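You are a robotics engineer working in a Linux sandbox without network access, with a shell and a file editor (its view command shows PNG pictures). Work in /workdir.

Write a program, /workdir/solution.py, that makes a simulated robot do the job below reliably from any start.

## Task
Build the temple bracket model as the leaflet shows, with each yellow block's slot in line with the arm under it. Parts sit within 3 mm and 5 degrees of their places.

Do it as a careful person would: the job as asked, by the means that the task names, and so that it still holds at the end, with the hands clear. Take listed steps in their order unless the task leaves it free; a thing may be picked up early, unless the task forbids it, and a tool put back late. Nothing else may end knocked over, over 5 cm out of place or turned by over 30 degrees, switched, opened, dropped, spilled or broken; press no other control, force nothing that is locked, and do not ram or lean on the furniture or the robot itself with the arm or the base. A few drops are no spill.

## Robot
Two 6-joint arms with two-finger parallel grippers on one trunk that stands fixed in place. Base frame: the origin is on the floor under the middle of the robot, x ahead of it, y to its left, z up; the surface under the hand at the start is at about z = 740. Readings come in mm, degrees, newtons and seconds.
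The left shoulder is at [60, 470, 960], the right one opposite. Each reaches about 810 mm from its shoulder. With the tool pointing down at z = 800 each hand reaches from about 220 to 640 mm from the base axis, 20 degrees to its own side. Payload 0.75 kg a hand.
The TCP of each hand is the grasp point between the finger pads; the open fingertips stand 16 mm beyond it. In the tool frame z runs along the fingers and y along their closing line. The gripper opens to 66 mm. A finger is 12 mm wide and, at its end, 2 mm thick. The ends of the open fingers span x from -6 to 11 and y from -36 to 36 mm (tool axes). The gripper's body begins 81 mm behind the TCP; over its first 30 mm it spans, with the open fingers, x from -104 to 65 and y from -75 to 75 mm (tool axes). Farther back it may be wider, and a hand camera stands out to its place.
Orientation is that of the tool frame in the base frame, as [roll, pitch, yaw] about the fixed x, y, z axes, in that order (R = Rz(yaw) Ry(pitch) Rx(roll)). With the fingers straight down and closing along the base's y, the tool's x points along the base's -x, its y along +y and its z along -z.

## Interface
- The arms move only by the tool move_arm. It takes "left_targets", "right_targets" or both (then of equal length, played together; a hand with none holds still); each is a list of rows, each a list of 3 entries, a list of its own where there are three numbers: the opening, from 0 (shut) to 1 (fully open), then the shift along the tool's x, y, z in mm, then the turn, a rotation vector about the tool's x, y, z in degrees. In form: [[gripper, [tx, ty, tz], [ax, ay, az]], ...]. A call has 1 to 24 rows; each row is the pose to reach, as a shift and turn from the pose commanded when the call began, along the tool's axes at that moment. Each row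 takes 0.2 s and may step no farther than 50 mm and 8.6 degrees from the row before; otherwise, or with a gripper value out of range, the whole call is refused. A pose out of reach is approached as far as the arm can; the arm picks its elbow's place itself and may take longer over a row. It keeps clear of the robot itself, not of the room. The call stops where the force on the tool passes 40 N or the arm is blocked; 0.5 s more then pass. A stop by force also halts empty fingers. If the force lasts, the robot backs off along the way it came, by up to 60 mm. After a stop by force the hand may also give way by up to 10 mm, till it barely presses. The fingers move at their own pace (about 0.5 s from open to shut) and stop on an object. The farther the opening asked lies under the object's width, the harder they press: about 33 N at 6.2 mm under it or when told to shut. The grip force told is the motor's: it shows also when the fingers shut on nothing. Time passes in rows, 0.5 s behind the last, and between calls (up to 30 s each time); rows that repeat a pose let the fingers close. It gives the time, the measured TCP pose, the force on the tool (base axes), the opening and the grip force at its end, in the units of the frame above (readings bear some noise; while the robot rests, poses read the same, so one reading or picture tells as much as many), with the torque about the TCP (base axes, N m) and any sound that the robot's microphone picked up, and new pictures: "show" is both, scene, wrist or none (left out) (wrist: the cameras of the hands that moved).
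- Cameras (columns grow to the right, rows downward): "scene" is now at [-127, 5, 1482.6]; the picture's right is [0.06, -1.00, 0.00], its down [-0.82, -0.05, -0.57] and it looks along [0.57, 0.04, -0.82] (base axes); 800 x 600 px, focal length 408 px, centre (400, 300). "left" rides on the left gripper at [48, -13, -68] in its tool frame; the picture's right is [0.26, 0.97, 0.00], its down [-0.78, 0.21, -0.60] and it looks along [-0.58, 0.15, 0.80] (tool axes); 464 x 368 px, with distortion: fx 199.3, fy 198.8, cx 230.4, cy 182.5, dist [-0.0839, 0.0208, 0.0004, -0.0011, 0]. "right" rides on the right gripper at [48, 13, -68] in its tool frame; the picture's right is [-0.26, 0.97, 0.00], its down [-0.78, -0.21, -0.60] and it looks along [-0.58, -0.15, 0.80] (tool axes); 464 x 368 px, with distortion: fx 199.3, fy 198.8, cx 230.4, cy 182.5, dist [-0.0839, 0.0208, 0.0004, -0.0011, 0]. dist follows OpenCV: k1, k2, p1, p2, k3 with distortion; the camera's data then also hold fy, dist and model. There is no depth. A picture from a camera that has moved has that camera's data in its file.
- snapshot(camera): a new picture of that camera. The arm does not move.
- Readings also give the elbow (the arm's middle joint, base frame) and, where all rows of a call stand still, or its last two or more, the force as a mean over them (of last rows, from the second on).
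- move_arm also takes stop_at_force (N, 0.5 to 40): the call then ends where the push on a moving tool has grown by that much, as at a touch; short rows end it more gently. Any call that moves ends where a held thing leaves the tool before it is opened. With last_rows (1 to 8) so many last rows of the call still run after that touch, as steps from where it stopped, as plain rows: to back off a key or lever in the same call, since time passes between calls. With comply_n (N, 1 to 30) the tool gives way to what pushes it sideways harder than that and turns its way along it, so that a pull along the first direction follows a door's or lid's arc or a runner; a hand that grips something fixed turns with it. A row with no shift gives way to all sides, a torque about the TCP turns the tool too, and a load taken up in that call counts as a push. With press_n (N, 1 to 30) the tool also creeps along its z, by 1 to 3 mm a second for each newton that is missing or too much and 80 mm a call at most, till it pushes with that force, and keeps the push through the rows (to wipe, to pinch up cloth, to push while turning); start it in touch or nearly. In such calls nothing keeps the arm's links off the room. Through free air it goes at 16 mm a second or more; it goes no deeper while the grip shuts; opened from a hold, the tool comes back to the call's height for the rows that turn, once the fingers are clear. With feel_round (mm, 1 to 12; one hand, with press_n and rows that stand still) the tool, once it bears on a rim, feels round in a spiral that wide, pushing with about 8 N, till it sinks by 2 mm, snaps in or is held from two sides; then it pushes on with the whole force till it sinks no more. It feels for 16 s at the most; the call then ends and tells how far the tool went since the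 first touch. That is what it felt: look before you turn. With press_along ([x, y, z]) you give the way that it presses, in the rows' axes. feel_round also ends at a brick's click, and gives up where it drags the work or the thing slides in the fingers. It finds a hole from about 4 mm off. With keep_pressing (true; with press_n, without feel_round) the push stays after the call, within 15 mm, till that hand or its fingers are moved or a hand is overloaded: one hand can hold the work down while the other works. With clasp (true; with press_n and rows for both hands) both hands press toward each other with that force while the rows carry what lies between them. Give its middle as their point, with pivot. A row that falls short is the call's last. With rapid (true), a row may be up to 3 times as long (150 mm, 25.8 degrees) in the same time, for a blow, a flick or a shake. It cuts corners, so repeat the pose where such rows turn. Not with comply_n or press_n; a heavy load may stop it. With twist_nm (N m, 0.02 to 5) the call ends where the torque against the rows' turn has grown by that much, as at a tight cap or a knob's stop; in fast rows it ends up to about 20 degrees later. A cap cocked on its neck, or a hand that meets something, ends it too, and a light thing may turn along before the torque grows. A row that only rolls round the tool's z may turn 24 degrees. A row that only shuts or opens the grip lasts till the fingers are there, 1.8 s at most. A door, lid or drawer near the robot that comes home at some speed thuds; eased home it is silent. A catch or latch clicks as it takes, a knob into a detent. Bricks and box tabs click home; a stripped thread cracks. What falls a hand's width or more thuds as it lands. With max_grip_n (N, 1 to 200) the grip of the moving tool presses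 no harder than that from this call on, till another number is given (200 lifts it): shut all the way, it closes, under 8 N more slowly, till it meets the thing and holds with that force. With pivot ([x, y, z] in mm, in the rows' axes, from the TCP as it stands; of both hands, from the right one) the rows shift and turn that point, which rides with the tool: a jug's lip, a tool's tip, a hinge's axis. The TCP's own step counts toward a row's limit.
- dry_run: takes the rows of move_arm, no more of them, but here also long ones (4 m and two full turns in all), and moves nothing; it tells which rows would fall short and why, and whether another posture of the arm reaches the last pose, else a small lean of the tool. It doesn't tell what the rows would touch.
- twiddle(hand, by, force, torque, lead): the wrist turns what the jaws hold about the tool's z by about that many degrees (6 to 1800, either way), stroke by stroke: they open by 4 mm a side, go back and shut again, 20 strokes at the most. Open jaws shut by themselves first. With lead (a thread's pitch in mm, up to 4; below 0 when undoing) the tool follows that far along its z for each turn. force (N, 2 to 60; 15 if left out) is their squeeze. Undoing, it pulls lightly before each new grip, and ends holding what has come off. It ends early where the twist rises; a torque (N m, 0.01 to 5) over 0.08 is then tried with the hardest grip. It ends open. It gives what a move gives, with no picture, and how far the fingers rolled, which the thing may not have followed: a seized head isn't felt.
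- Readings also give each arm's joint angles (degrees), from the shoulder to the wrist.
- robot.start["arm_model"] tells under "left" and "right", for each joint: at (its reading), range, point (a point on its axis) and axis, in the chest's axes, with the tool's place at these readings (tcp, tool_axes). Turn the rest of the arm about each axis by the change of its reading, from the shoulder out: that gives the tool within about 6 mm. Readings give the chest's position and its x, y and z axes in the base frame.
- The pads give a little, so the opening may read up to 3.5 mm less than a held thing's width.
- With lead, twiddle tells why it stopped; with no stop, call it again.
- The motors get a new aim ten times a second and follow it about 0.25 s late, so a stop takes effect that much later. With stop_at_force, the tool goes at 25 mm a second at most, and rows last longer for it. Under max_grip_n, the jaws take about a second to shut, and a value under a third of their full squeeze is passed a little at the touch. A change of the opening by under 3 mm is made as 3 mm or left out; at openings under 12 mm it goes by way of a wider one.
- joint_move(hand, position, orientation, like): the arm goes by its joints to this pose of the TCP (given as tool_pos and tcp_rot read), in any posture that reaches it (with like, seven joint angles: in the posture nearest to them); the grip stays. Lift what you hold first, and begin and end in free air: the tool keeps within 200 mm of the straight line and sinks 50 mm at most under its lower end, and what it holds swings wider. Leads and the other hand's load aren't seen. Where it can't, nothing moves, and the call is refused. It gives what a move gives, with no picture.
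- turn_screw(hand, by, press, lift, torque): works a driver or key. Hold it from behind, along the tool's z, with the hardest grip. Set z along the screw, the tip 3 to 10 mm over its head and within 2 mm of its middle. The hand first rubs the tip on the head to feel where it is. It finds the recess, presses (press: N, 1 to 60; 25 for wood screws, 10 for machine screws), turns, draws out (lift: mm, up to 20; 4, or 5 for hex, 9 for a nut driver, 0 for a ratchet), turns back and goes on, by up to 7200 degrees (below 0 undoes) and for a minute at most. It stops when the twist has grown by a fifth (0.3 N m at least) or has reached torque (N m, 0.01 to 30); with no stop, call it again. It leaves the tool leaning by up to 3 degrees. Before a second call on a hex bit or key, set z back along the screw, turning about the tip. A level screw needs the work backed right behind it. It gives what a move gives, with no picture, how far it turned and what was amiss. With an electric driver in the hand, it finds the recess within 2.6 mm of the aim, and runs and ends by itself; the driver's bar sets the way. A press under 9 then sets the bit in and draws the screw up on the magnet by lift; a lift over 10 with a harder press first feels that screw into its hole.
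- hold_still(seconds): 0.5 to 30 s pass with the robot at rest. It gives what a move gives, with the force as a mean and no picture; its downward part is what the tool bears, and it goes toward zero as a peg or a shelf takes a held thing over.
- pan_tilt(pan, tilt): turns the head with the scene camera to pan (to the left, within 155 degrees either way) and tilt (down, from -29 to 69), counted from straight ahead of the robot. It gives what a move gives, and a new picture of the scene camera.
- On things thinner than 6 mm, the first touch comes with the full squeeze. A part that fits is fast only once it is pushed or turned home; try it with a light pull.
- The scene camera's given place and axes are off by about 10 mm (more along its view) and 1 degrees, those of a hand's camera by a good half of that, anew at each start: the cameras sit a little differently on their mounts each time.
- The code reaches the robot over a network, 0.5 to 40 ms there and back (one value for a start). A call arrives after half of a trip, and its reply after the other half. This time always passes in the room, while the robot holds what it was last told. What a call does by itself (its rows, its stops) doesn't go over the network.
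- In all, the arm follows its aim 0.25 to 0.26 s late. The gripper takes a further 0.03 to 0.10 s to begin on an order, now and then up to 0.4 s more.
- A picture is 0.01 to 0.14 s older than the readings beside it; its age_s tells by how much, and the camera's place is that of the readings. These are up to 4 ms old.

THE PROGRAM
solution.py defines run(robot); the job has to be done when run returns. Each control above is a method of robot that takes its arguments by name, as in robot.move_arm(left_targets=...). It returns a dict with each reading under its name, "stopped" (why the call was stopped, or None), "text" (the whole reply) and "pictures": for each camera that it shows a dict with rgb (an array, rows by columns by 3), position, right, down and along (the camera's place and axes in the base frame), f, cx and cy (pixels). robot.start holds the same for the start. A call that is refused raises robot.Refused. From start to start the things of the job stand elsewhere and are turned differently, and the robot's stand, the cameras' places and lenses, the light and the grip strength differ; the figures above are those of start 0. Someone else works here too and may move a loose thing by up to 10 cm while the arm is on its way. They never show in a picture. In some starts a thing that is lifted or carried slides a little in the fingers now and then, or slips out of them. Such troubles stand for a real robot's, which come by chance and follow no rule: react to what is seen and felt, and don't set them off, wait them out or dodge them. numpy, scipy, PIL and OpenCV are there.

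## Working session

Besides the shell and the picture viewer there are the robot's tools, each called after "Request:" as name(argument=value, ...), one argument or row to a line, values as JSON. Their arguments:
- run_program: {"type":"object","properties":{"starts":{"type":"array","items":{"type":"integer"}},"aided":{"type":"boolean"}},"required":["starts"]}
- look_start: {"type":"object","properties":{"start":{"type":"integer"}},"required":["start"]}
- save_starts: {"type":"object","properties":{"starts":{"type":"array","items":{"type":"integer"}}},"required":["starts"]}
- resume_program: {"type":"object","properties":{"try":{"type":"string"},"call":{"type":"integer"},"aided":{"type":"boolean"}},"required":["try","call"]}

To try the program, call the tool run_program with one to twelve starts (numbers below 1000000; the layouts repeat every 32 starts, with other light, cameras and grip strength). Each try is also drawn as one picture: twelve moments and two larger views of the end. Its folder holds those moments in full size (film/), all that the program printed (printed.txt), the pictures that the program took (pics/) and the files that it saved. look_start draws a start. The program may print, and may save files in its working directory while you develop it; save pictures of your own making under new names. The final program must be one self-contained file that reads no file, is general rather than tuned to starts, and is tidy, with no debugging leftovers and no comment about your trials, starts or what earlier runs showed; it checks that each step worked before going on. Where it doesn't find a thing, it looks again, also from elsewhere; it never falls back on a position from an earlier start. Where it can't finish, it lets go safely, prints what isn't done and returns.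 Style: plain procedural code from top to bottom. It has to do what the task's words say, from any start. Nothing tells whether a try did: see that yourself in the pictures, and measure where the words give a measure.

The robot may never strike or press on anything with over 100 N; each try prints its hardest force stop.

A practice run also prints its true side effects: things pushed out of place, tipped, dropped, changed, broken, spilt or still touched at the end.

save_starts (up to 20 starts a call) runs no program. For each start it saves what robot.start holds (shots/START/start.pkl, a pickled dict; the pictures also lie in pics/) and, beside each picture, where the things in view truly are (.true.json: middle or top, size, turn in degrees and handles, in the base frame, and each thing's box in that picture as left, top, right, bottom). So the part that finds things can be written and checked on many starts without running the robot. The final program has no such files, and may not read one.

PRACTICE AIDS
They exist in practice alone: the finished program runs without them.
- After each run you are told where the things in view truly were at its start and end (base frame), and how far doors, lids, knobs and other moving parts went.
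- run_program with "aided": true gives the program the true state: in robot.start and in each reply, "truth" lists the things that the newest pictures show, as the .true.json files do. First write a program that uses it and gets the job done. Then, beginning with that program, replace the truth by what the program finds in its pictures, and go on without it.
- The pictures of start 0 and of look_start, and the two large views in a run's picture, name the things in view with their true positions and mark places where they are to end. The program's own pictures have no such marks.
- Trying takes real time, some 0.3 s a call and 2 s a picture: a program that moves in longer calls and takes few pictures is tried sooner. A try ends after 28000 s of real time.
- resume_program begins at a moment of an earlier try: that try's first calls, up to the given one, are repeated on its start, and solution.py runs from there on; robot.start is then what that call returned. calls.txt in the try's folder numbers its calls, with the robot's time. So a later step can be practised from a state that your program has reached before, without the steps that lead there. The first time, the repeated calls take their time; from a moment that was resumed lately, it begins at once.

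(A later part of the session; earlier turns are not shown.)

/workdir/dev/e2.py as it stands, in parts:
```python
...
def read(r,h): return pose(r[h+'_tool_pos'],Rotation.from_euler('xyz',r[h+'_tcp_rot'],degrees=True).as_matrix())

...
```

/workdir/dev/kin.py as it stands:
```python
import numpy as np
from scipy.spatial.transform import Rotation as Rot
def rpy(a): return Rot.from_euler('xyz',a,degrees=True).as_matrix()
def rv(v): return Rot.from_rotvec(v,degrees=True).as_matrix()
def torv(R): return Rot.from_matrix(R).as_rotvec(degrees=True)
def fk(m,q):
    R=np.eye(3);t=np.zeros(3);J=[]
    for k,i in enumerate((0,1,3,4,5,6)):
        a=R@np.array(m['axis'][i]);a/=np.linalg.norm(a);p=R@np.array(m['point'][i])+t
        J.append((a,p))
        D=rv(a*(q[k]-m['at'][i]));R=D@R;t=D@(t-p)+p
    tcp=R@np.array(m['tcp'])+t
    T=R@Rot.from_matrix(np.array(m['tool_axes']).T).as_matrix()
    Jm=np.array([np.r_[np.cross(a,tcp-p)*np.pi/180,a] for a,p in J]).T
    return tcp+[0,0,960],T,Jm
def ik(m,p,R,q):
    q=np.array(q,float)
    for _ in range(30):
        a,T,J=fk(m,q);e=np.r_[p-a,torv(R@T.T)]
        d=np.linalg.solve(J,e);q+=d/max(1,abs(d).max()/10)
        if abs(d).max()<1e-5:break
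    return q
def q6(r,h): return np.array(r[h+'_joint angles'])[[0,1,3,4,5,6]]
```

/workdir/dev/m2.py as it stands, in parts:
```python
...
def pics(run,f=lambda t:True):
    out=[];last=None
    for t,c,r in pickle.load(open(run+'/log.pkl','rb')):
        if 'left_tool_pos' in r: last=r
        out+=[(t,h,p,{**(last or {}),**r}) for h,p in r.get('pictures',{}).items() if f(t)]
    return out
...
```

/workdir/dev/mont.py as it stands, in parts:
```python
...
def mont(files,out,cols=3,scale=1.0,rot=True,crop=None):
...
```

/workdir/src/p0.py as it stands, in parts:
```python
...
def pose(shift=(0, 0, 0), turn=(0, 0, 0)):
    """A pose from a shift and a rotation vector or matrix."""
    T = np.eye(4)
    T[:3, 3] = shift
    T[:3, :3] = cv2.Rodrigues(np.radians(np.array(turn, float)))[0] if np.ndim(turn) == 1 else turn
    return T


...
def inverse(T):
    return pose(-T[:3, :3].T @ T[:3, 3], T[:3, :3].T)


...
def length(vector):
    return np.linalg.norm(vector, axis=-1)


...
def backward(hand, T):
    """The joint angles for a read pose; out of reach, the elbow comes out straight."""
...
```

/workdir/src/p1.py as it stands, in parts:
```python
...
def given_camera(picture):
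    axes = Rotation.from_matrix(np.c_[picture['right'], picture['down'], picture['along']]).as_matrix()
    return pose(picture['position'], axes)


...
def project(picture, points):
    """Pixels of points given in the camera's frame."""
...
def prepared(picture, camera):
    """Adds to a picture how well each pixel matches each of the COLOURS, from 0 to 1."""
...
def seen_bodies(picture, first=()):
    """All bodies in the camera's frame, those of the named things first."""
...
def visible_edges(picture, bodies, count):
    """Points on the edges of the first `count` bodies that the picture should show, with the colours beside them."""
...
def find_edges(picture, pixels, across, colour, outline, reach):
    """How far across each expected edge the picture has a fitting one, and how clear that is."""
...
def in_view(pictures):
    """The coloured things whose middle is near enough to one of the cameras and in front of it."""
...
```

View /workdir/start0/pics/000_scene.png

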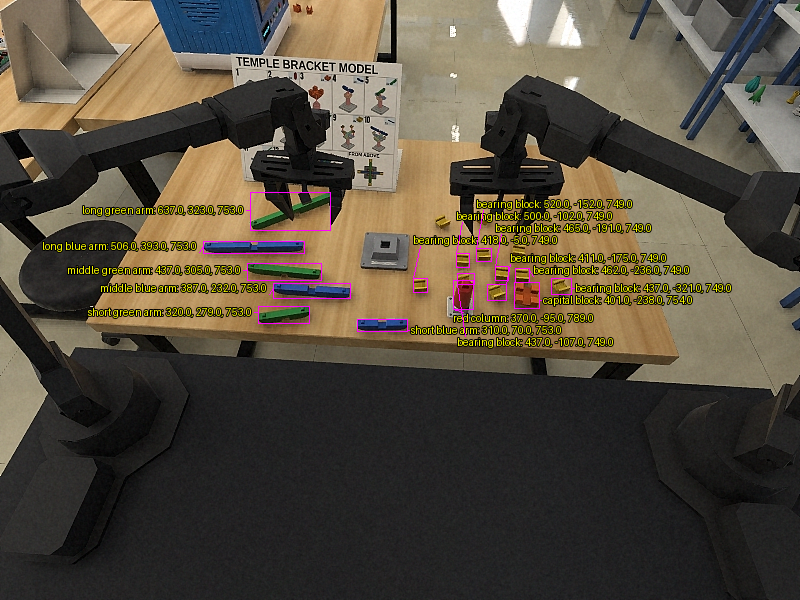

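```bash
cd /workdir && cat dev/e1.py dev/m2.py dev/mont.py; cat solution.py; ls runs/008_start0/pics | head -50; cat runs/008_start0/calls.txt | head -40; cat shots/0/pics/000_scene.true.json | head -c 3000
```

```text
import numpy as np, cv2, pickle
from scipy.spatial.transform import Rotation
def turn(v): return cv2.Rodrigues(np.radians(np.array(v,float)))[0]
def turn_of(R): return Rotation.from_matrix(R[:3,:3]).as_rotvec(degrees=True)
def pose(p=(0,0,0),R=(0,0,0)):
    T=np.eye(4); T[:3,3]=p; T[:3,:3]=turn(R) if np.ndim(R)==1 else R; return T
def inv(T): return pose(-T[:3,:3].T@T[:3,3],T[:3,:3].T)
def six(T): return np.r_[T[:3,3],turn_of(T)]
SH={'left':np.array([60,470,960.]),'right':np.array([60,-470,960.])}
U,F,H=305.9,300.,199.8
def fk(h,a):
    return pose(SH[h],[0,0,a[0]])@pose(R=[0,a[1],0])@pose([0,0,U],[0,a[2],0])@pose([0,0,F],[0,0,a[3]])@pose(R=[0,a[4],0])@pose([0,0,H],[0,0,a[5]])
def ik(h,T):
    w=T[:3,3]-H*T[:3,2]-SH[h]; a0=np.degrees(np.arctan2(w[1],w[0]))
    a2=np.arccos(np.clip((w@w-U*U-F*F)/(2*U*F),-1,1))
    a1=np.degrees(np.arctan2(np.hypot(w[0],w[1]),w[2])-np.arctan2(F*np.sin(a2),U+F*np.cos(a2)));a2=np.degrees(a2)
    M=(turn([0,0,a0])@turn([0,a1+a2,0])).T@T[:3,:3]
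    return np.r_[a0,a1,a2,np.degrees([np.arctan2(M[1,2],M[0,2]),np.arccos(M[2,2]),np.arctan2(M[2,1],-M[2,0])])]
def read(r,h): return pose(r[h+'_tool_pos'],Rotation.from_euler('xyz',r[h+'_tcp_rot'],degrees=True).as_matrix())
def run(robot):
    h='left';LOG=[]
    T=pose([470,40,930],turn([0,-25,0])@turn([0,180,0]))
    r=robot.joint_move(hand=h,position=T[:3,3].tolist(),orientation=Rotation.from_matrix(T[:3,:3]).as_euler('xyz',degrees=True).tolist())
    S=dict(cmd=ik(h,T))
    print(S['cmd'],ik(h,read(r,h)),r[h+'_joint angles'])
    def step(tag,d,n=1,hold=0,g=.4,**kw):
        T0=fk(h,S['cmd']);rows=[]
        for k in list(range(1,n+1))+[n]*hold:
            x=six(inv(T0)@fk(h,S['cmd']+np.array(d)*k/n));rows.append([g,x[:3].tolist(),x[3:].tolist()])
        r=robot.move_arm(**{h+'_targets':rows},**kw);S['cmd']=S['cmd']+d
        LOG.append((tag,S['cmd'].copy(),ik(h,read(r,h)),r['clock'],r['stopped']))
    e=np.eye(6)
    step('init',-3*e[1]);step('init',3*e[1],4)
    for i in range(8): step('null',0*e[0])
    for i in range(12): step('tiny',.01*e[0])
    for i in range(12): step('roll',.5*e[5])
    for i in range(12): step('rollhold',-.5*e[5],1,4)
    for i in range(12): step('rollslow',.5*e[5],6)
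    for s in (1,-1):
        for i in range(14): step('pitch',.1*s*e[4])
    for s in (1,-1):
        for i in range(14): step('pitchhold',.1*s*e[4],1,4)
    for s in (1,-1):
        for i in range(14): step('pitchslow',.1*s*e[4],5)
    for j in (0,1,2,3):
        for s in (1,-1):
            for i in range(22 if j in(1,2) else 14): step('j%d'%j,.1*s*e[j])
    for s in (1,-1):
        for i in range(22): step('j1slow',.1*s*e[1],5)
    pickle.dump(LOG,open('log.pkl','wb'))
import sys,pickle; sys.path.insert(0,'dev')
from mont import mont
import numpy as np,cv2
def pics(run,f=lambda t:True):
    out=[];last=None
    for t,c,r in pickle.load(open(run+'/log.pkl','rb')):
        if 'left_tool_pos' in r: last=r
        out+=[(t,h,p,{**(last or {}),**r}) for h,p in r.get('pictures',{}).items() if f(t)]
    return out
if __name__=='__main__':
    P=pics(sys.argv[1],lambda t:any(k in t for k in sys.argv[5:]))
    crop=eval(sys.argv[4])
    mont([p['rgb'] for t,h,p,r in P],'pics/a.png',int(sys.argv[2]),float(sys.argv[3]),True,crop)
import sys
from PIL import Image, ImageDraw
def mont(files,out,cols=3,scale=1.0,rot=True,crop=None):
    ims=[]
    for f in files:
        im=Image.open(f).convert('RGB') if isinstance(f,str) else Image.fromarray(f)
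        if crop: im=im.crop(crop)
        if rot: im=im.rotate(180)
        im=im.resize((int(im.width*scale),int(im.height*scale)),Image.BICUBIC)
        if isinstance(f,str): ImageDraw.Draw(im).text((2,2),f.split('/')[-1],fill=(0,255,255))
        ims.append(im)
    w=max(i.width for i in ims);h=max(i.height for i in ims)
    W=Image.new('RGB',(w*cols,h*((len(ims)+cols-1)//cols)))
    for i,im in enumerate(ims): W.paste(im,((i%cols)*w,(i//cols)*h))
    W.save(out)
if __name__=='__main__':
    mont(sys.argv[5:],sys.argv[1],int(sys.argv[2]),float(sys.argv[3]),int(sys.argv[4]))
import numpy as np, cv2, pickle
from scipy.spatial.transform import Rotation
def turn(v): return cv2.Rodrigues(np.radians(np.array(v,float)))[0]
def turn_of(R): return Rotation.from_matrix(R[:3,:3]).as_rotvec(degrees=True)
def pose(p=(0,0,0),R=(0,0,0)):
    T=np.eye(4); T[:3,3]=p; T[:3,:3]=turn(R) if np.ndim(R)==1 else R; return T
def inv(T): return pose(-T[:3,:3].T@T[:3,3],T[:3,:3].T)
def six(T): return np.r_[T[:3,3],turn_of(T)]
SH={'left':np.array([60,470,960.]),'right':np.array([60,-470,960.])}
U,F,H=305.9,300.,199.8
def fk(h,a):
    return pose(SH[h],[0,0,a[0]])@pose(R=[0,a[1],0])@pose([0,0,U],[0,a[2],0])@pose([0,0,F],[0,0,a[3]])@pose(R=[0,a[4],0])@pose([0,0,H],[0,0,a[5]])
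def ik(h,T):
    w=T[:3,3]-H*T[:3,2]-SH[h]; a0=np.degrees(np.arctan2(w[1],w[0]))
    a2=np.arccos(np.clip((w@w-U*U-F*F)/(2*U*F),-1,1))
    a1=np.degrees(np.arctan2(np.hypot(w[0],w[1]),w[2])-np.arctan2(F*np.sin(a2),U+F*np.cos(a2)));a2=np.degrees(a2)
    M=(turn([0,0,a0])@turn([0,a1+a2,0])).T@T[:3,:3]
    return np.r_[a0,a1,a2,np.degrees([np.arctan2(M[1,2],M[0,2]),np.arccos(M[2,2]),np.arctan2(M[2,1],-M[2,0])])]
def read(r,h): return pose(r[h+'_tool_pos'],Rotation.from_euler('xyz',r[h+'_tcp_rot'],degrees=True).as_matrix())

def run(robot):
    rng=np.random.default_rng(0);LOG=[]
    FR=np.array([.27,.8,.15,.15,.15,.3])
    for h,p,R in (('left',[470,40,930],turn([0,-25,0])),('right',[400,-200,850],turn([0,0,90])@turn([0,-10,0]))):
        T=pose(p,R@turn([0,180,0]))
        r=robot.joint_move(hand=h,position=T[:3,3].tolist(),orientation=Rotation.from_matrix(T[:3,:3]).as_euler('xyz',degrees=True).tolist())
        S=dict(cmd=ik(h,T),q=ik(h,read(r,h)),mid=np.array([0,1.2,.6,0,0,0]),way=np.zeros(6))
        def send(tag,cmd,n=1,hold=0,g=.4,**kw):
            T0=fk(h,S['cmd']);rows=[]
            for k in list(range(1,n+1))+[n]*hold:
                x=six(inv(T0)@fk(h,S['cmd']+(cmd-S['cmd'])*k/n));rows.append([g,x[:3].tolist(),x[3:].tolist()])
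            r=robot.move_arm(**{h+'_targets':rows},**kw);S['cmd']=cmd;S['q']=ik(h,read(r,h))
            LOG.append((h,tag,cmd.copy(),S['q'].copy(),S.get('goal'),S['way'].copy()))
        def step(tag,goal,n=1,rate=.5,hold=0):
            S['goal']=goal;a=ik(h,goal);e=a-S['q']
            S['way']=np.where(abs(e)>[.06,.15,.15,.15,.15,.3],np.sign(e),S['way'])
            send(tag,a-S['mid']+FR*S['way'],n,hold)
            S['mid']=S['mid']+rate*(S['q']-S['cmd']+FR*S['way']-S['mid'])
            return fk(h,S['q'])[:3,3]-goal[:3,3]
        for i in range(15):
            G=pose(rng.uniform(-3,3,3))@T
            step('up',pose([0,0,15])@G,2,.5)
            for k in range(8):
                e=step('settle%d'%k,G,2 if k==0 else 1,.5)
                if np.hypot(*e[:2])<.7 and abs(e[2])<1.5: break
            step('down%d'%(i%3),pose([0,0,-6])@G,(1,4,1)[i%3],.5,(0,0,3)[i%3])
            if i<4:
                send('grip',S['cmd'],g=.6);send('grip',S['cmd'],g=.4)
        o='right' if h=='left' else 'left'
        for k in range(4):
            r=robot.move_arm(**{o+'_targets':[[.4,[0,0,10*(-1)**k],[0,0,0]]]});LOG.append((h,'other',S['cmd'],ik(h,read(r,h)),S['goal'],S['way']))
        step('away',pose([-100,250 if h=='left' else 0,60])@T,12)
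    pickle.dump(LOG,open('log.pkl','wb'))
000_left.json
000_left.png
000_right.json
000_right.png
000_scene.json
000_scene.png
003_scene.json
003_scene.png
004_left.json
004_left.png
005_left.json
005_left.png
007_left.json
007_left.png
008_left.json
008_left.png
009_left.json
009_left.png
012_left.json
012_left.png
015_right.json
015_right.png
016_right.json
016_right.png
018_right.json
018_right.png
019_right.json
019_right.png
020_right.json
020_right.png
1 2.3 s move_arm
2 4.9 s move_arm
3 5.9 s pan_tilt
4 8.1 s move_arm
5 11.0 s move_arm
6 12.9 s move_arm
7 14.4 s move_arm
8 16.0 s move_arm
9 18.7 s move_arm
10 20.8 s move_arm
11 24.1 s move_arm
12 26.8 s move_arm
13 29.7 s move_arm
14 31.2 s move_arm
15 32.8 s move_arm
16 34.3 s move_arm
17 37.0 s move_arm
18 39.6 s move_arm
{"time_s": 0.0, "things": [{"name": "red column", "centre": [370.0, -95.0, 789.0], "size": [34.0, 36.0, 88.0], "yaw": -90.0, "tilt": 0, "foot_top_z": [745.0, 833.0], "box": [453, 280, 473, 309]}, {"name": "capital block", "centre": [401.0, -238.0, 754.0], "size": [48.0, 48.0, 29.0], "yaw": -98.0, "tilt": 0, "foot_top_z": [740.0, 769.0], "box": [514, 282, 539, 308]}, {"name": "short blue arm", "centre": [310.0, 70.0, 753.0], "size": [104.0, 16.0, 26.0], "yaw": -85.0, "tilt": 0, "foot_top_z": [740.0, 766.0], "box": [357, 319, 407, 331]}, {"name": "short green arm", "centre": [320.0, 279.0, 753.0], "size": [104.0, 16.0, 26.0], "yaw": -75.0, "tilt": 0, "foot_top_z": [740.0, 766.0], "box": [258, 306, 309, 323]}, {"name": "bearing block", "centre": [418.0, -5.0, 749.0], "size": [28.0, 28.0, 18.0], "yaw": -80.0, "tilt": 0, "foot_top_z": [740.0, 758.0], "box": [413, 278, 427, 292]}, {"name": "bearing block", "centre": [411.0, -175.0, 749.0], "size": [28.0, 28.0, 18.0], "yaw": -65.0, "tilt": 0, "foot_top_z":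 [740.0, 758.0], "box": [487, 284, 506, 300]}, {"name": "bearing block", "centre": [465.0, -191.0, 749.0], "size": [28.0, 28.0, 18.0], "yaw": -95.0, "tilt": 0, "foot_top_z": [740.0, 758.0], "box": [495, 266, 508, 280]}, {"name": "bearing block", "centre": [462.0, -236.0, 749.0], "size": [28.0, 28.0, 18.0], "yaw": -92.0, "tilt": 0, "foot_top_z": [740.0, 758.0], "box": [515, 268, 529, 282]}, {"name": "middle blue arm", "centre": [387.0, 232.0, 753.0], "size": [168.0, 16.0, 26.0], "yaw": -91.0, "tilt": 0, "foot_top_z": [740.0, 766.0], "box": [273, 283, 350, 298]}, {"name": "middle green arm", "centre": [437.0, 305.0, 753.0], "size": [168.0, 16.0, 26.0], "yaw": -93.0, "tilt": 0, "foot_top_z": [740.0, 766.0], "box": [247, 263, 321, 280]}, {"name": "bearing block", "centre": [500.0, -102.0, 749.0], "size": [28.0, 28.0, 18.0], "yaw": -91.0, "tilt": 0, "foot_top_z": [740.0, 758.0], "box": [456, 253, 469, 267]}, {"name": "bearing block", "centre": [520.0, -152.0, 749.0], "size": [28.0, 28.0, 18.0], "yaw": -84.0, "tilt": 0, "foot_top_z": [740.0, 758.0], "box": [476, 248, 491, 261]}, {"name": "bearing block", "centre": [437.0, -107.0, 749.0], "size": [28.0, 28.0, 18.0], "yaw": -66.0, "tilt": 0, "foot_top_z": [740.0, 758.0], "box": [457, 273, 474, 284]}, {"name": "bearing block", "centre": [437.0, -321.0, 749.0], "size": [28.0, 28.0, 18.0], "yaw": -68.0, "tilt": 0, "foot_top_z": [740.0, 758.0], "box": [551, 278, 571, 294]}, {"name": "long blue arm", "centre": [506.0, 393.0, 753.0], "size": [232.0, 16.0, 26.0], "yaw": -85.0, "tilt": 0, "foot_top_z": [740.0, 766.0], "box": [203, 241, 304, 253]}, {"name": "long green arm", "centre": [637.0, 323.0, 753.0], "size": [232.0, 16.0, 26.0], "yaw": -55.0, "tilt": 0, "foot_top_z": [740.0, 766.0], "box": [250, 192, 330, 230]}]}
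```

```bash
cd /workdir && cat dev/head0.py; python3 - <<'E'
import sys; sys.path.insert(0,'dev')
from m2 import pics
for run in ['runs/003_start0','runs/006_start0','runs/007_start0','runs/008_start0']:
    try:
        P=pics(run)
        print(run,[(t,h) for t,h,p,r in P])
    except Exception as e: print(run,e)
t,h,p,r=P[2]
print({k:v for k,v in p.items() if k!='rgb'}); print([k for k in r])
print(r['text'])
E
python3 dev/m2.py runs/008_start0 4 0.8 None over fing base
```

```text
import numpy as np, pickle, time
from scipy.spatial.transform import Rotation as Rot
def rpy(a): return Rot.from_euler('xyz',a,degrees=True).as_matrix()
def rv(v): return Rot.from_rotvec(v,degrees=True).as_matrix()
def torv(R): return Rot.from_matrix(R).as_rotvec(degrees=True)
DOWN=np.diag([-1.,1,-1])
S={}
LOG=[]
def init(robot):
    S['r']=robot
    st=robot.start
    S['last']=st
    for h in ('left','right'):
        S[h]=dict(p=np.array(st[h+'_tool_pos'],float),R=rpy(st[h+'_tcp_rot']),g=min(1,st[h+'_grip_width']/66))
def note(tag,res):
    S['last']=res
    LOG.append((tag,{h:dict(S[h]) for h in ('left','right')},res))
def meas(h):
    r=S['last']; return np.array(r[h+'_tool_pos'],float),rpy(r[h+'_tcp_rot'])
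def go(h,p=None,R=None,g=None,show=None,step=40,ast=8,tag='',hold=0,**kw):
    c=S[h]
    p=c['p'] if p is None else np.array(p,float); R=c['R'] if R is None else R; g=c['g'] if g is None else g
    while True:
        d=c['R'].T@(p-c['p']); a=torv(c['R'].T@R)
        n=max(1,int(np.ceil(max(np.linalg.norm(d)/step,np.linalg.norm(a)/ast))))
        m=min(n,24-hold)
        rows=[[float(g),(d*k/n).tolist(),(a*k/n).tolist()] for k in range(1,m+1)]
        if m==n: rows+= [rows[-1]]*hold
        k=dict(kw)
        if show and m==n: k['show']=show
        res=S['r'].move_arm(**{h+'_targets':rows},**k)
        c['p']=c['p']+c['R']@(d*m/n); c['R']=c['R']@rv(a*m/n); c['g']=g
        note(tag,res)
        if m==n or res['stopped']: break
    mp,mR=meas(h)
    print(tag,h,'cmd',c['p'].round(1),'err',(mp-c['p']).round(1),torv(mR@c['R'].T).round(1),'F',res[h+'_ft_force'],'w',res[h+'_grip_width'],res['stopped'],'t',res['clock'])
    return res
def save(): pickle.dump(LOG,open('log.pkl','wb'))
def Rz(a): return rv([0,0,a])
def Ry(a): return rv([0,a,0])
def Rx(a): return rv([a,0,0])
def at(h,p,R,g=None,n=5,tol=1.5,show=False,tag='',**kw):
    import io,contextlib
    p=np.array(p,float)
    with contextlib.redirect_stdout(io.StringIO()):
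        r=go(h,p,R,g,tag='go',**kw)
        for i in range(n):
            if r['stopped']: break
            mp,mR=meas(h); e=p-mp; a=torv(R@mR.T)
            if np.linalg.norm(e)<tol and np.linalg.norm(a)<1: break
            r=go(h,S[h]['p']+e*.9,rv(a*.7)@S[h]['R'],tag='fix')
    mp,mR=meas(h)
    print(tag,h,p.round(1),'err',(mp-p).round(1),'w',r[h+'_grip_width'],r['stopped'])
    if show: snap(h,tag)
    return r
def snap(h,tag):
    s=S['r'].snapshot(camera=h); r=dict(S['last']); r['pictures']=s['pictures']; r['truth']=s.get('truth')
    LOG.append((tag,{h:dict(S[h]) for h in ('left','right')},r))
def frame(z,x):
    z=np.array(z,float);z/=np.linalg.norm(z);x=np.array(x,float);x-=z*(x@z);x/=np.linalg.norm(x)
    return np.c_[x,np.cross(z,x),z]
runs/003_start0 [('pt', 'scene'), ('pt', 'scene'), ('leaf', 'left'), ('leaf', 'left'), ('leaf', 'left'), ('leaf', 'left'), ('leaf', 'left'), ('leaf', 'left'), ('base', 'left'), ('base', 'left'), ('arm', 'left'), ('arm', 'left'), ('arm', 'left'), ('cap', 'right'), ('blk', 'right'), ('col', 'right')]
runs/006_start0 [('x', 'left'), ('snap', 'left'), ('snap', 'left'), ('snap', 'left'), ('same', 'left'), ('same', 'left'), ('same', 'left'), ('j0 0.10', 'left'), ('j0 0.20', 'left'), ('j0 0.30', 'left'), ('j0 0.40', 'left'), ('j0 0.60', 'left'), ('j0 1.00', 'left'), ('j0 1.50', 'left'), ('j0 1.00', 'left'), ('j0 0.60', 'left'), ('j0 0.30', 'left'), ('j0 0.00', 'left'), ('j0 -0.50', 'left'), ('j0 -1.00', 'left'), ('j0 0.00', 'left'), ('j3 1.00', 'left'), ('j3 2.00', 'left'), ('j3 1.00', 'left'), ('j3 0.00', 'left'), ('j3 -1.00', 'left'), ('j3 -2.00', 'left'), ('j3 0.00', 'left'), ('j4 0.30', 'left'), ('j4 0.60', 'left'), ('j4 1.00', 'left'), ('j4 2.00', 'left'), ('j4 1.00', 'left'), ('j4 0.00', 'left'), ('j4 -1.00', 'left'), ('j4 -2.00',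 'left'), ('j4 0.00', 'left'), ('j5 2.00', 'left'), ('j5 4.00', 'left'), ('j5 2.00', 'left'), ('j5 0.00', 'left'), ('j5 -2.00', 'left'), ('j5 -4.00', 'left'), ('j5 0.00', 'left'), ('j2 1.00', 'left'), ('j2 2.00', 'left'), ('j2 0.00', 'left'), ('j2 -2.00', 'left'), ('j2 0.00', 'left'), ('j1 -2.00', 'left'), ('j1 -3.00', 'left'), ('j1 0.00', 'left'), ('j1 1.00', 'left'), ('j1 0.00', 'left')]
runs/007_start0 [('blk_above', 'right'), ('blk_open', 'right'), ('blk_shut', 'right'), ('blk_held', 'right'), ('blk_pres', 'right'), ('blk_under', 'left'), ('blk_under', 'left'), ('blk_under', 'left'), ('blk_under', 'left'), ('blk_under', 'left'), ('cap_above', 'right'), ('cap_open', 'right'), ('cap_shut', 'right'), ('cap_held', 'right'), ('cap_pres', 'right'), ('cap_under', 'left'), ('cap_under', 'left'), ('cap_under', 'left'), ('cap_under', 'left'), ('cap_under', 'left'), ('col_above', 'right'), ('col_open', 'right'), ('col_shut', 'right'), ('col_held', 'right'), ('col_pres', 'right'), ('col_under', 'left'), ('col_under', 'left'), ('col_under', 'left'), ('col_under', 'left'), ('col_under', 'left'), ('green_above', 'left'), ('green_open', 'left'), ('green_shut', 'left'), ('green_held', 'left'), ('green_pres', 'left'), ('green_under', 'right'), ('green_under', 'right'), ('green_under', 'right'), ('green_under', 'right'), ('green_under', 'right'), ('blue_above', 'left'), ('blue_open', 'left'), ('blue_shut', 'left'), ('blue_held', 'left'), ('blue_pres', 'left'), ('blue_under', 'right'), ('blue_under', 'right'), ('blue_under', 'right'), ('blue_under', 'right'), ('blue_under', 'right')]
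runs/008_start0 [('scene', 'scene'), ('over', 'left'), ('over2', 'left'), ('fing', 'left'), ('fing', 'left'), ('fing', 'left'), ('base', 'left'), ('over', 'right'), ('over2', 'right'), ('fing', 'right'), ('fing', 'right'), ('fing', 'right')]
{'position': array([421.9, 362.8, 903.7]), 'right': array([ 0.909 ,  0.4007, -0.115 ]), 'down': array([ 0.3382, -0.5475,  0.7654]), 'along': array([ 0.2437, -0.7346, -0.6332]), 'f': 199.3, 'cx': 230.4, 'cy': 182.5, 'fy': 198.8, 'dist': array([-0.0839,  0.0208,  0.0004, -0.0011,  0.    ]), 'model': 'radial', 'age_s': 0.026}
['stopped', 'text', 'clock', 'left_tool_pos', 'left_tcp_rot', 'left_ft_force', 'left_ft_torque', 'left_grip_width', 'left_finger_force', 'left_joint angles', 'left_elbow', 'right_tool_pos', 'right_tcp_rot', 'right_ft_force', 'right_ft_torque', 'right_grip_width', 'right_finger_force', 'right_joint angles', 'right_elbow', "left joints allow a turn about the tool's z of", 'chest position', 'chest axes', 'head pan, tilt', 'truth', 'pictures']
clock: 11.0
left_tool_pos: [440.3, 302.8, 851.0]
left_tcp_rot: [-176.9, 15.0, 100.2]
left_ft_force: [-7.1, 1.3, 0.6]
left_ft_torque: [0.04, -0.04, 0.11]
left_grip_width: 66.0
left_finger_force: 0.1
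left_joint angles: [16.7, 19.8, 0.0, 106.8, 19.1, 50.9, -75.3]
left_elbow: [211.1, 425.1, 1222.1]
right_tool_pos: [231.1, -480.8, 999.8]
right_tcp_rot: [179.0, 0.5, 179.9]
right_ft_force: [3.0, 0.1, 3.0]
right_ft_torque: [-0.04, 0.07, -0.07]
right_grip_width: 66.0
right_finger_force: 0.1
right_joint angles: [-4.9, -35.9, 0.0, 133.2, 1.0, 82.3, -5.0]
right_elbow: [-67.0, -459.0, 1237.9]
left joints allow a turn about the tool's z of: [100.0, -250.0]
chest position: [0.2, -0.1, 960.0]
chest axes: [[1.0, 0.0, 0.0], [0.0, 1.0, 0.0], [0.0, 0.0, 1.0]]
head pan, tilt: [0.0, 50.1]
```

View /workdir/pics/a.png

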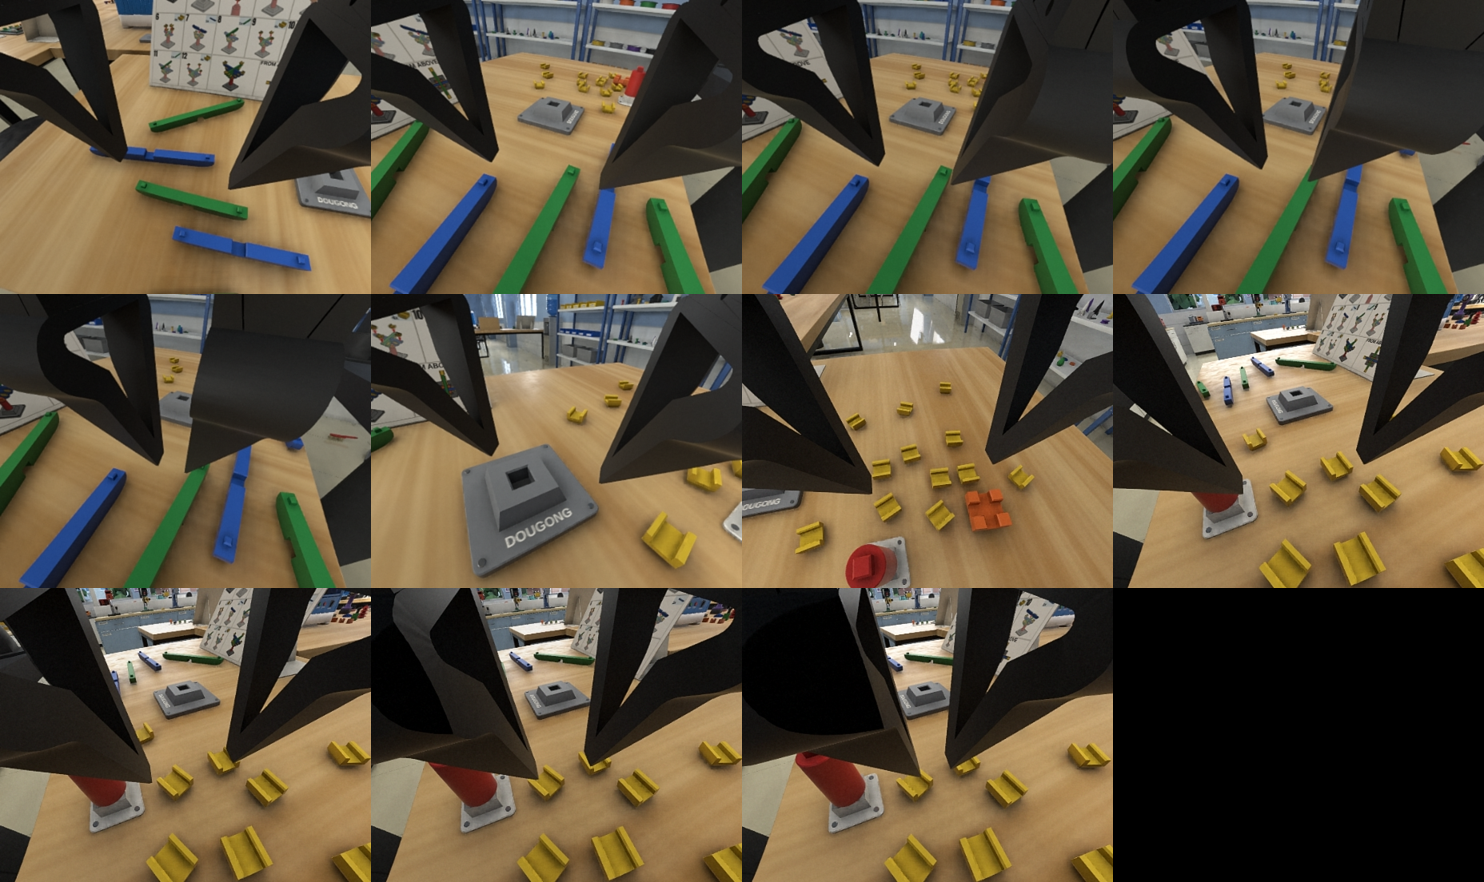

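```bash
cd /workdir && cat > src/p2.py <<'E'


# ---------------------------------------------------------------- moving the hands

ARM_PLAY = np.array([2.5, 1.5, 1.5, 2.5, 2.5, 3, 25, 25, 4])
TOOL_PLAY = np.array([1.2, 1.2, 1.2, 0.5, 0.5, 0.5])
FRICTION = np.array([0.27, 0.8, 0.3, 0.12, 0.1, 0.25])
FULL_OPENING = 66.0


class Setback(Exception):
    """A step didn't go as planned."""


def read_tool(reply, hand):
    return pose(reply[hand + '_tool_pos'],
                Rotation.from_euler('xyz', reply[hand + '_tcp_rot'], degrees=True).as_matrix())


def enter_hand(hand, start):
    WORLD[hand] = dict(shoulder=np.array([60, 470 if hand == 'left' else -470, 960]), on=None,
                       error=np.zeros(15), offset=np.zeros(15), doubt=np.diag(np.r_[ARM_PLAY, TOOL_PLAY] ** 2),
                       mount=inverse(read_tool(start, hand)) @ given_camera(start['pictures'][hand]),
                       width=start[hand + '_grip_width'], opening=FULL_OPENING, command=None,
                       sag=np.array([0, 1.2, 0.6, 0, 0, 0]), way=np.zeros(6))
    WORLD[hand]['joints'] = backward(hand, read_tool(start, hand))


def take_readings(reply):
    """The farther an arm has moved, the less is known of its errors."""
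    for hand in HANDS:
        state = WORLD[hand]
        joints = backward(hand, read_tool(reply, hand))
        kept = np.exp(-length(joints - state['joints']) / 25)
        fade = np.r_[np.ones(9), np.full(6, kept)]
        state.update(joints=joints, width=reply[hand + '_grip_width'], error=state['error'] * fade,
                     doubt=state['doubt'] * np.outer(fade, fade)
                     + np.diag((1 - kept ** 2) * np.r_[0.1 * ARM_PLAY[:6], 0, 0, 0, TOOL_PLAY] ** 2))
E
cat > dev/h.py <<'E'
import sys,glob,pickle,json,time
sys.path.insert(0,'/workdir/dev')
import numpy as np, cv2
np.set_printoptions(precision=2,suppress=True,linewidth=200)
for _f in sorted(glob.glob('/workdir/src/p*.py')): exec(compile(open(_f).read(),_f,'exec'),globals())
if 'GRIPS' not in globals(): GRIPS={k:1 for k in SHAPES if SHAPES[k]['colour'] not in (None,'grey','dark')}
from m2 import pics
from mont import mont
def overlay(picture,names=None,scale=2,reach=2):
    names=names or in_view([picture])
    im=cv2.resize(picture['rgb'],None,fx=scale,fy=scale,interpolation=cv2.INTER_CUBIC)
    if not names: return im
    points,along,owner,colour,outline=visible_edges(picture,seen_bodies(picture,names),len(names))
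    if len(points):
        pixels=project(picture,points)
        tangent = project(picture, points + 0.05 * along) - pixels
        across = tangent[:, ::-1] * (-1, 1) / length(tangent)[:, None]
        off,w=find_edges(picture,pixels,across,colour,outline,reach)
        for p,o,ww,ol in zip(pixels,off,w,outline):
            good=abs(o)<.9 and ww>.08
            c=((0,255,255) if ol else (255,255,255)) if good else ((255,0,255) if ol else (120,120,255))
            cv2.circle(im,tuple(((p+.5)*scale*16-8).astype(int).tolist()),10,c,-1,cv2.LINE_AA,4)
    return im
def fmt(rep): return ' '.join('%s:%d/%.2f'%(n,r['expected'],r['share']) for n,r in rep.items())
E
python3 - <<'E'
import sys; sys.path.insert(0,'dev')
import time; t=time.time()
from h import *
print(time.time()-t,{k:len(s['points']) for k,s in SHAPES.items()})
E
sed -n 1,200p dev/t9.py
```

```text
0.4866786003112793 {'base': 1156, 'holder': 708, 'column': 2280, 'capital': 1256, 'block': 672, 'short blue': 964, 'short green': 964, 'middle blue': 1176, 'middle green': 1180, 'long blue': 1392, 'long green': 1392, 'leaflet': 1408, 'table': 108, 'finger +': 1320, 'finger -': 1320, 'palm': 1216, 'camera': 264, 'forearm': 576}
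import sys,glob,copy; sys.path.insert(0,'dev')
from m2 import *
from cad import *
import v0
from kin import rpy
np.set_printoptions(precision=2,suppress=True,linewidth=200)
def tool(r,h): return pose(r[h+'_tool_pos'],rpy(r[h+'_tcp_rot']))
F=dict(z0=16,xa=-3,xb=7,y0=0,t0=1.5,xa1=-20,y1=6,xb1=20,xd1=20,t1=18)
def finger(z0,xa,xb,y0,t0,xa1,y1,xb1,xd1,t1):
    return np.array([(xa,y0,z0),(xb,y0,z0),(xa,y0+t0,z0),(xb,y0+t0,z0),(xa1,y1,-30),(xb1,y1,-30),(xa1,t1,-30),(xd1,t1,-30)],float)
def pair(F,w): return [(finger(**F)+[0,w/2,0])*[1,s,1] for s in (1,-1)]
cams=[]
for run in sorted(x[:-8] for x in glob.glob('runs/008_*/log.pkl')):
    P=pics(run,lambda t:t in('fing','over'))
    for h in('left','right'):
        L=[(p,r[h+'_grip_width']) for t,hh,p,r in P if hh==h]
        if len(L)<3: continue
        t,hh,p,r=[x for x in P if x[1]==h][-1]
        T0=inv(cam_pose(p))@tool(r,h)
        for p,w in L:
            c=classes(p); g=cv2.GaussianBlur(p['flt'],(0,0),.6).max(2); ref=np.median(g[:130]); c[6]=np.clip((.6-g/ref)/.15+.5,0,1)
        cams.append([run[9:]+h[0],L,T0,T0.copy()])
for c in cams:
    p,w=c[1][0]; g=[(solid(pair(F,w)),np.eye(4),'dark')]
    T=c[2]
    tips=[x for x in c[1]]
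    T,sc=slide(p,g,T,reach=40); c[3]=T
names=list(F)
for it,reach in enumerate((14,12,10,8,8,6,6,4,4,3,3,2,2)):
    H=np.eye(len(names))/3**2;b=np.zeros(len(names));st=[];rs=[]
    for c in cams:
        T=c[3];A=0;r=0
        for p,w in c[1]:
            s=solid(pair(F,w),.8)
            E=visible_edges(p,[(s,T,'dark')],1);X=put(inv(T),E['P'])
            uv,n,off,ww=find_edges(p,E,E['P'],E['D'],reach);i=E['idx']
            ww=ww*E['outline']*(X[:,2]>-24)/(1+(off/max(.5,reach/3))**2)*.3/max(.5,reach/3)**2
            Jp=np.stack([((project(p,put(T@unsix(.02*e),X))-uv)*n).sum(1)/.02 for e in np.eye(6)],1)
            Jd=[]
            for k in names:
                G=dict(F);G[k]+=.01;d=(np.vstack(pair(G,w))-s['V'])/.01
                Jd.append(((project(p,put(T,X+.02*(d[s['I'][i]]*(1-s['W'][i])+d[s['J'][i]]*s['W'][i])))-uv)*n).sum(1)/.02)
            J=np.c_[Jp,np.array(Jd).T];A=A+J.T@(J*ww[:,None]);r=r+J.T@(ww*off);rs+=list(off[ww>.02])
        pr=np.diag(1/np.array([4,4,4,.5,.5,.5])**2);A[:6,:6]+=pr;r[:6]-=pr@six(inv(c[2])@T)
        K=A[6:,:6]@np.linalg.inv(A[:6,:6]);H+=A[6:,6:]-K@A[:6,6:];b+=r[6:]-K@r[:6];st.append((A,r))
    d=np.linalg.solve(H,b)
    for k,x in zip(names,d):F[k]=round(F[k]+float(x),2)
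    for c,(A,r) in zip(cams,st): c[3]=c[3]@unsix(np.linalg.solve(A[:6,:6],r[:6]-A[:6,6:]@d))
    print(it,len(rs),np.median(np.abs(rs)).round(2),F)
for c in cams: print(c[0],six(inv(c[2])@c[3]))
mont([draw(p,[(solid(pair(F,w)),c[3],'dark')],zoom=1.3,box=390) for c in cams[:20:5] for p,w in c[1][-4:]],'pics/a.png',4)
```

```bash
cd /workdir && python3 - <<'E'
import sys; sys.path.insert(0,'dev')
from h import *
ims=[]
pal=np.array([(255,255,0),(255,140,0),(255,0,0),(0,255,0),(0,0,255),(200,200,200),(70,0,70)],float)
for s in (0,18,13,7,2,16):
    P=pics('runs/008_start%d'%s)
    t,h,p,r=P[0]; p=prepared(p,h)
    cls=np.einsum('kij,kc->ijc',p['matches'][:7],pal).clip(0,255).astype('u1')
    ims+= [p['rgb'][60:420,60:740],cls[60:420,60:740]]
mont(ims,'pics/a.png',4,0.7,False)
E
```

```text
(no output)
```

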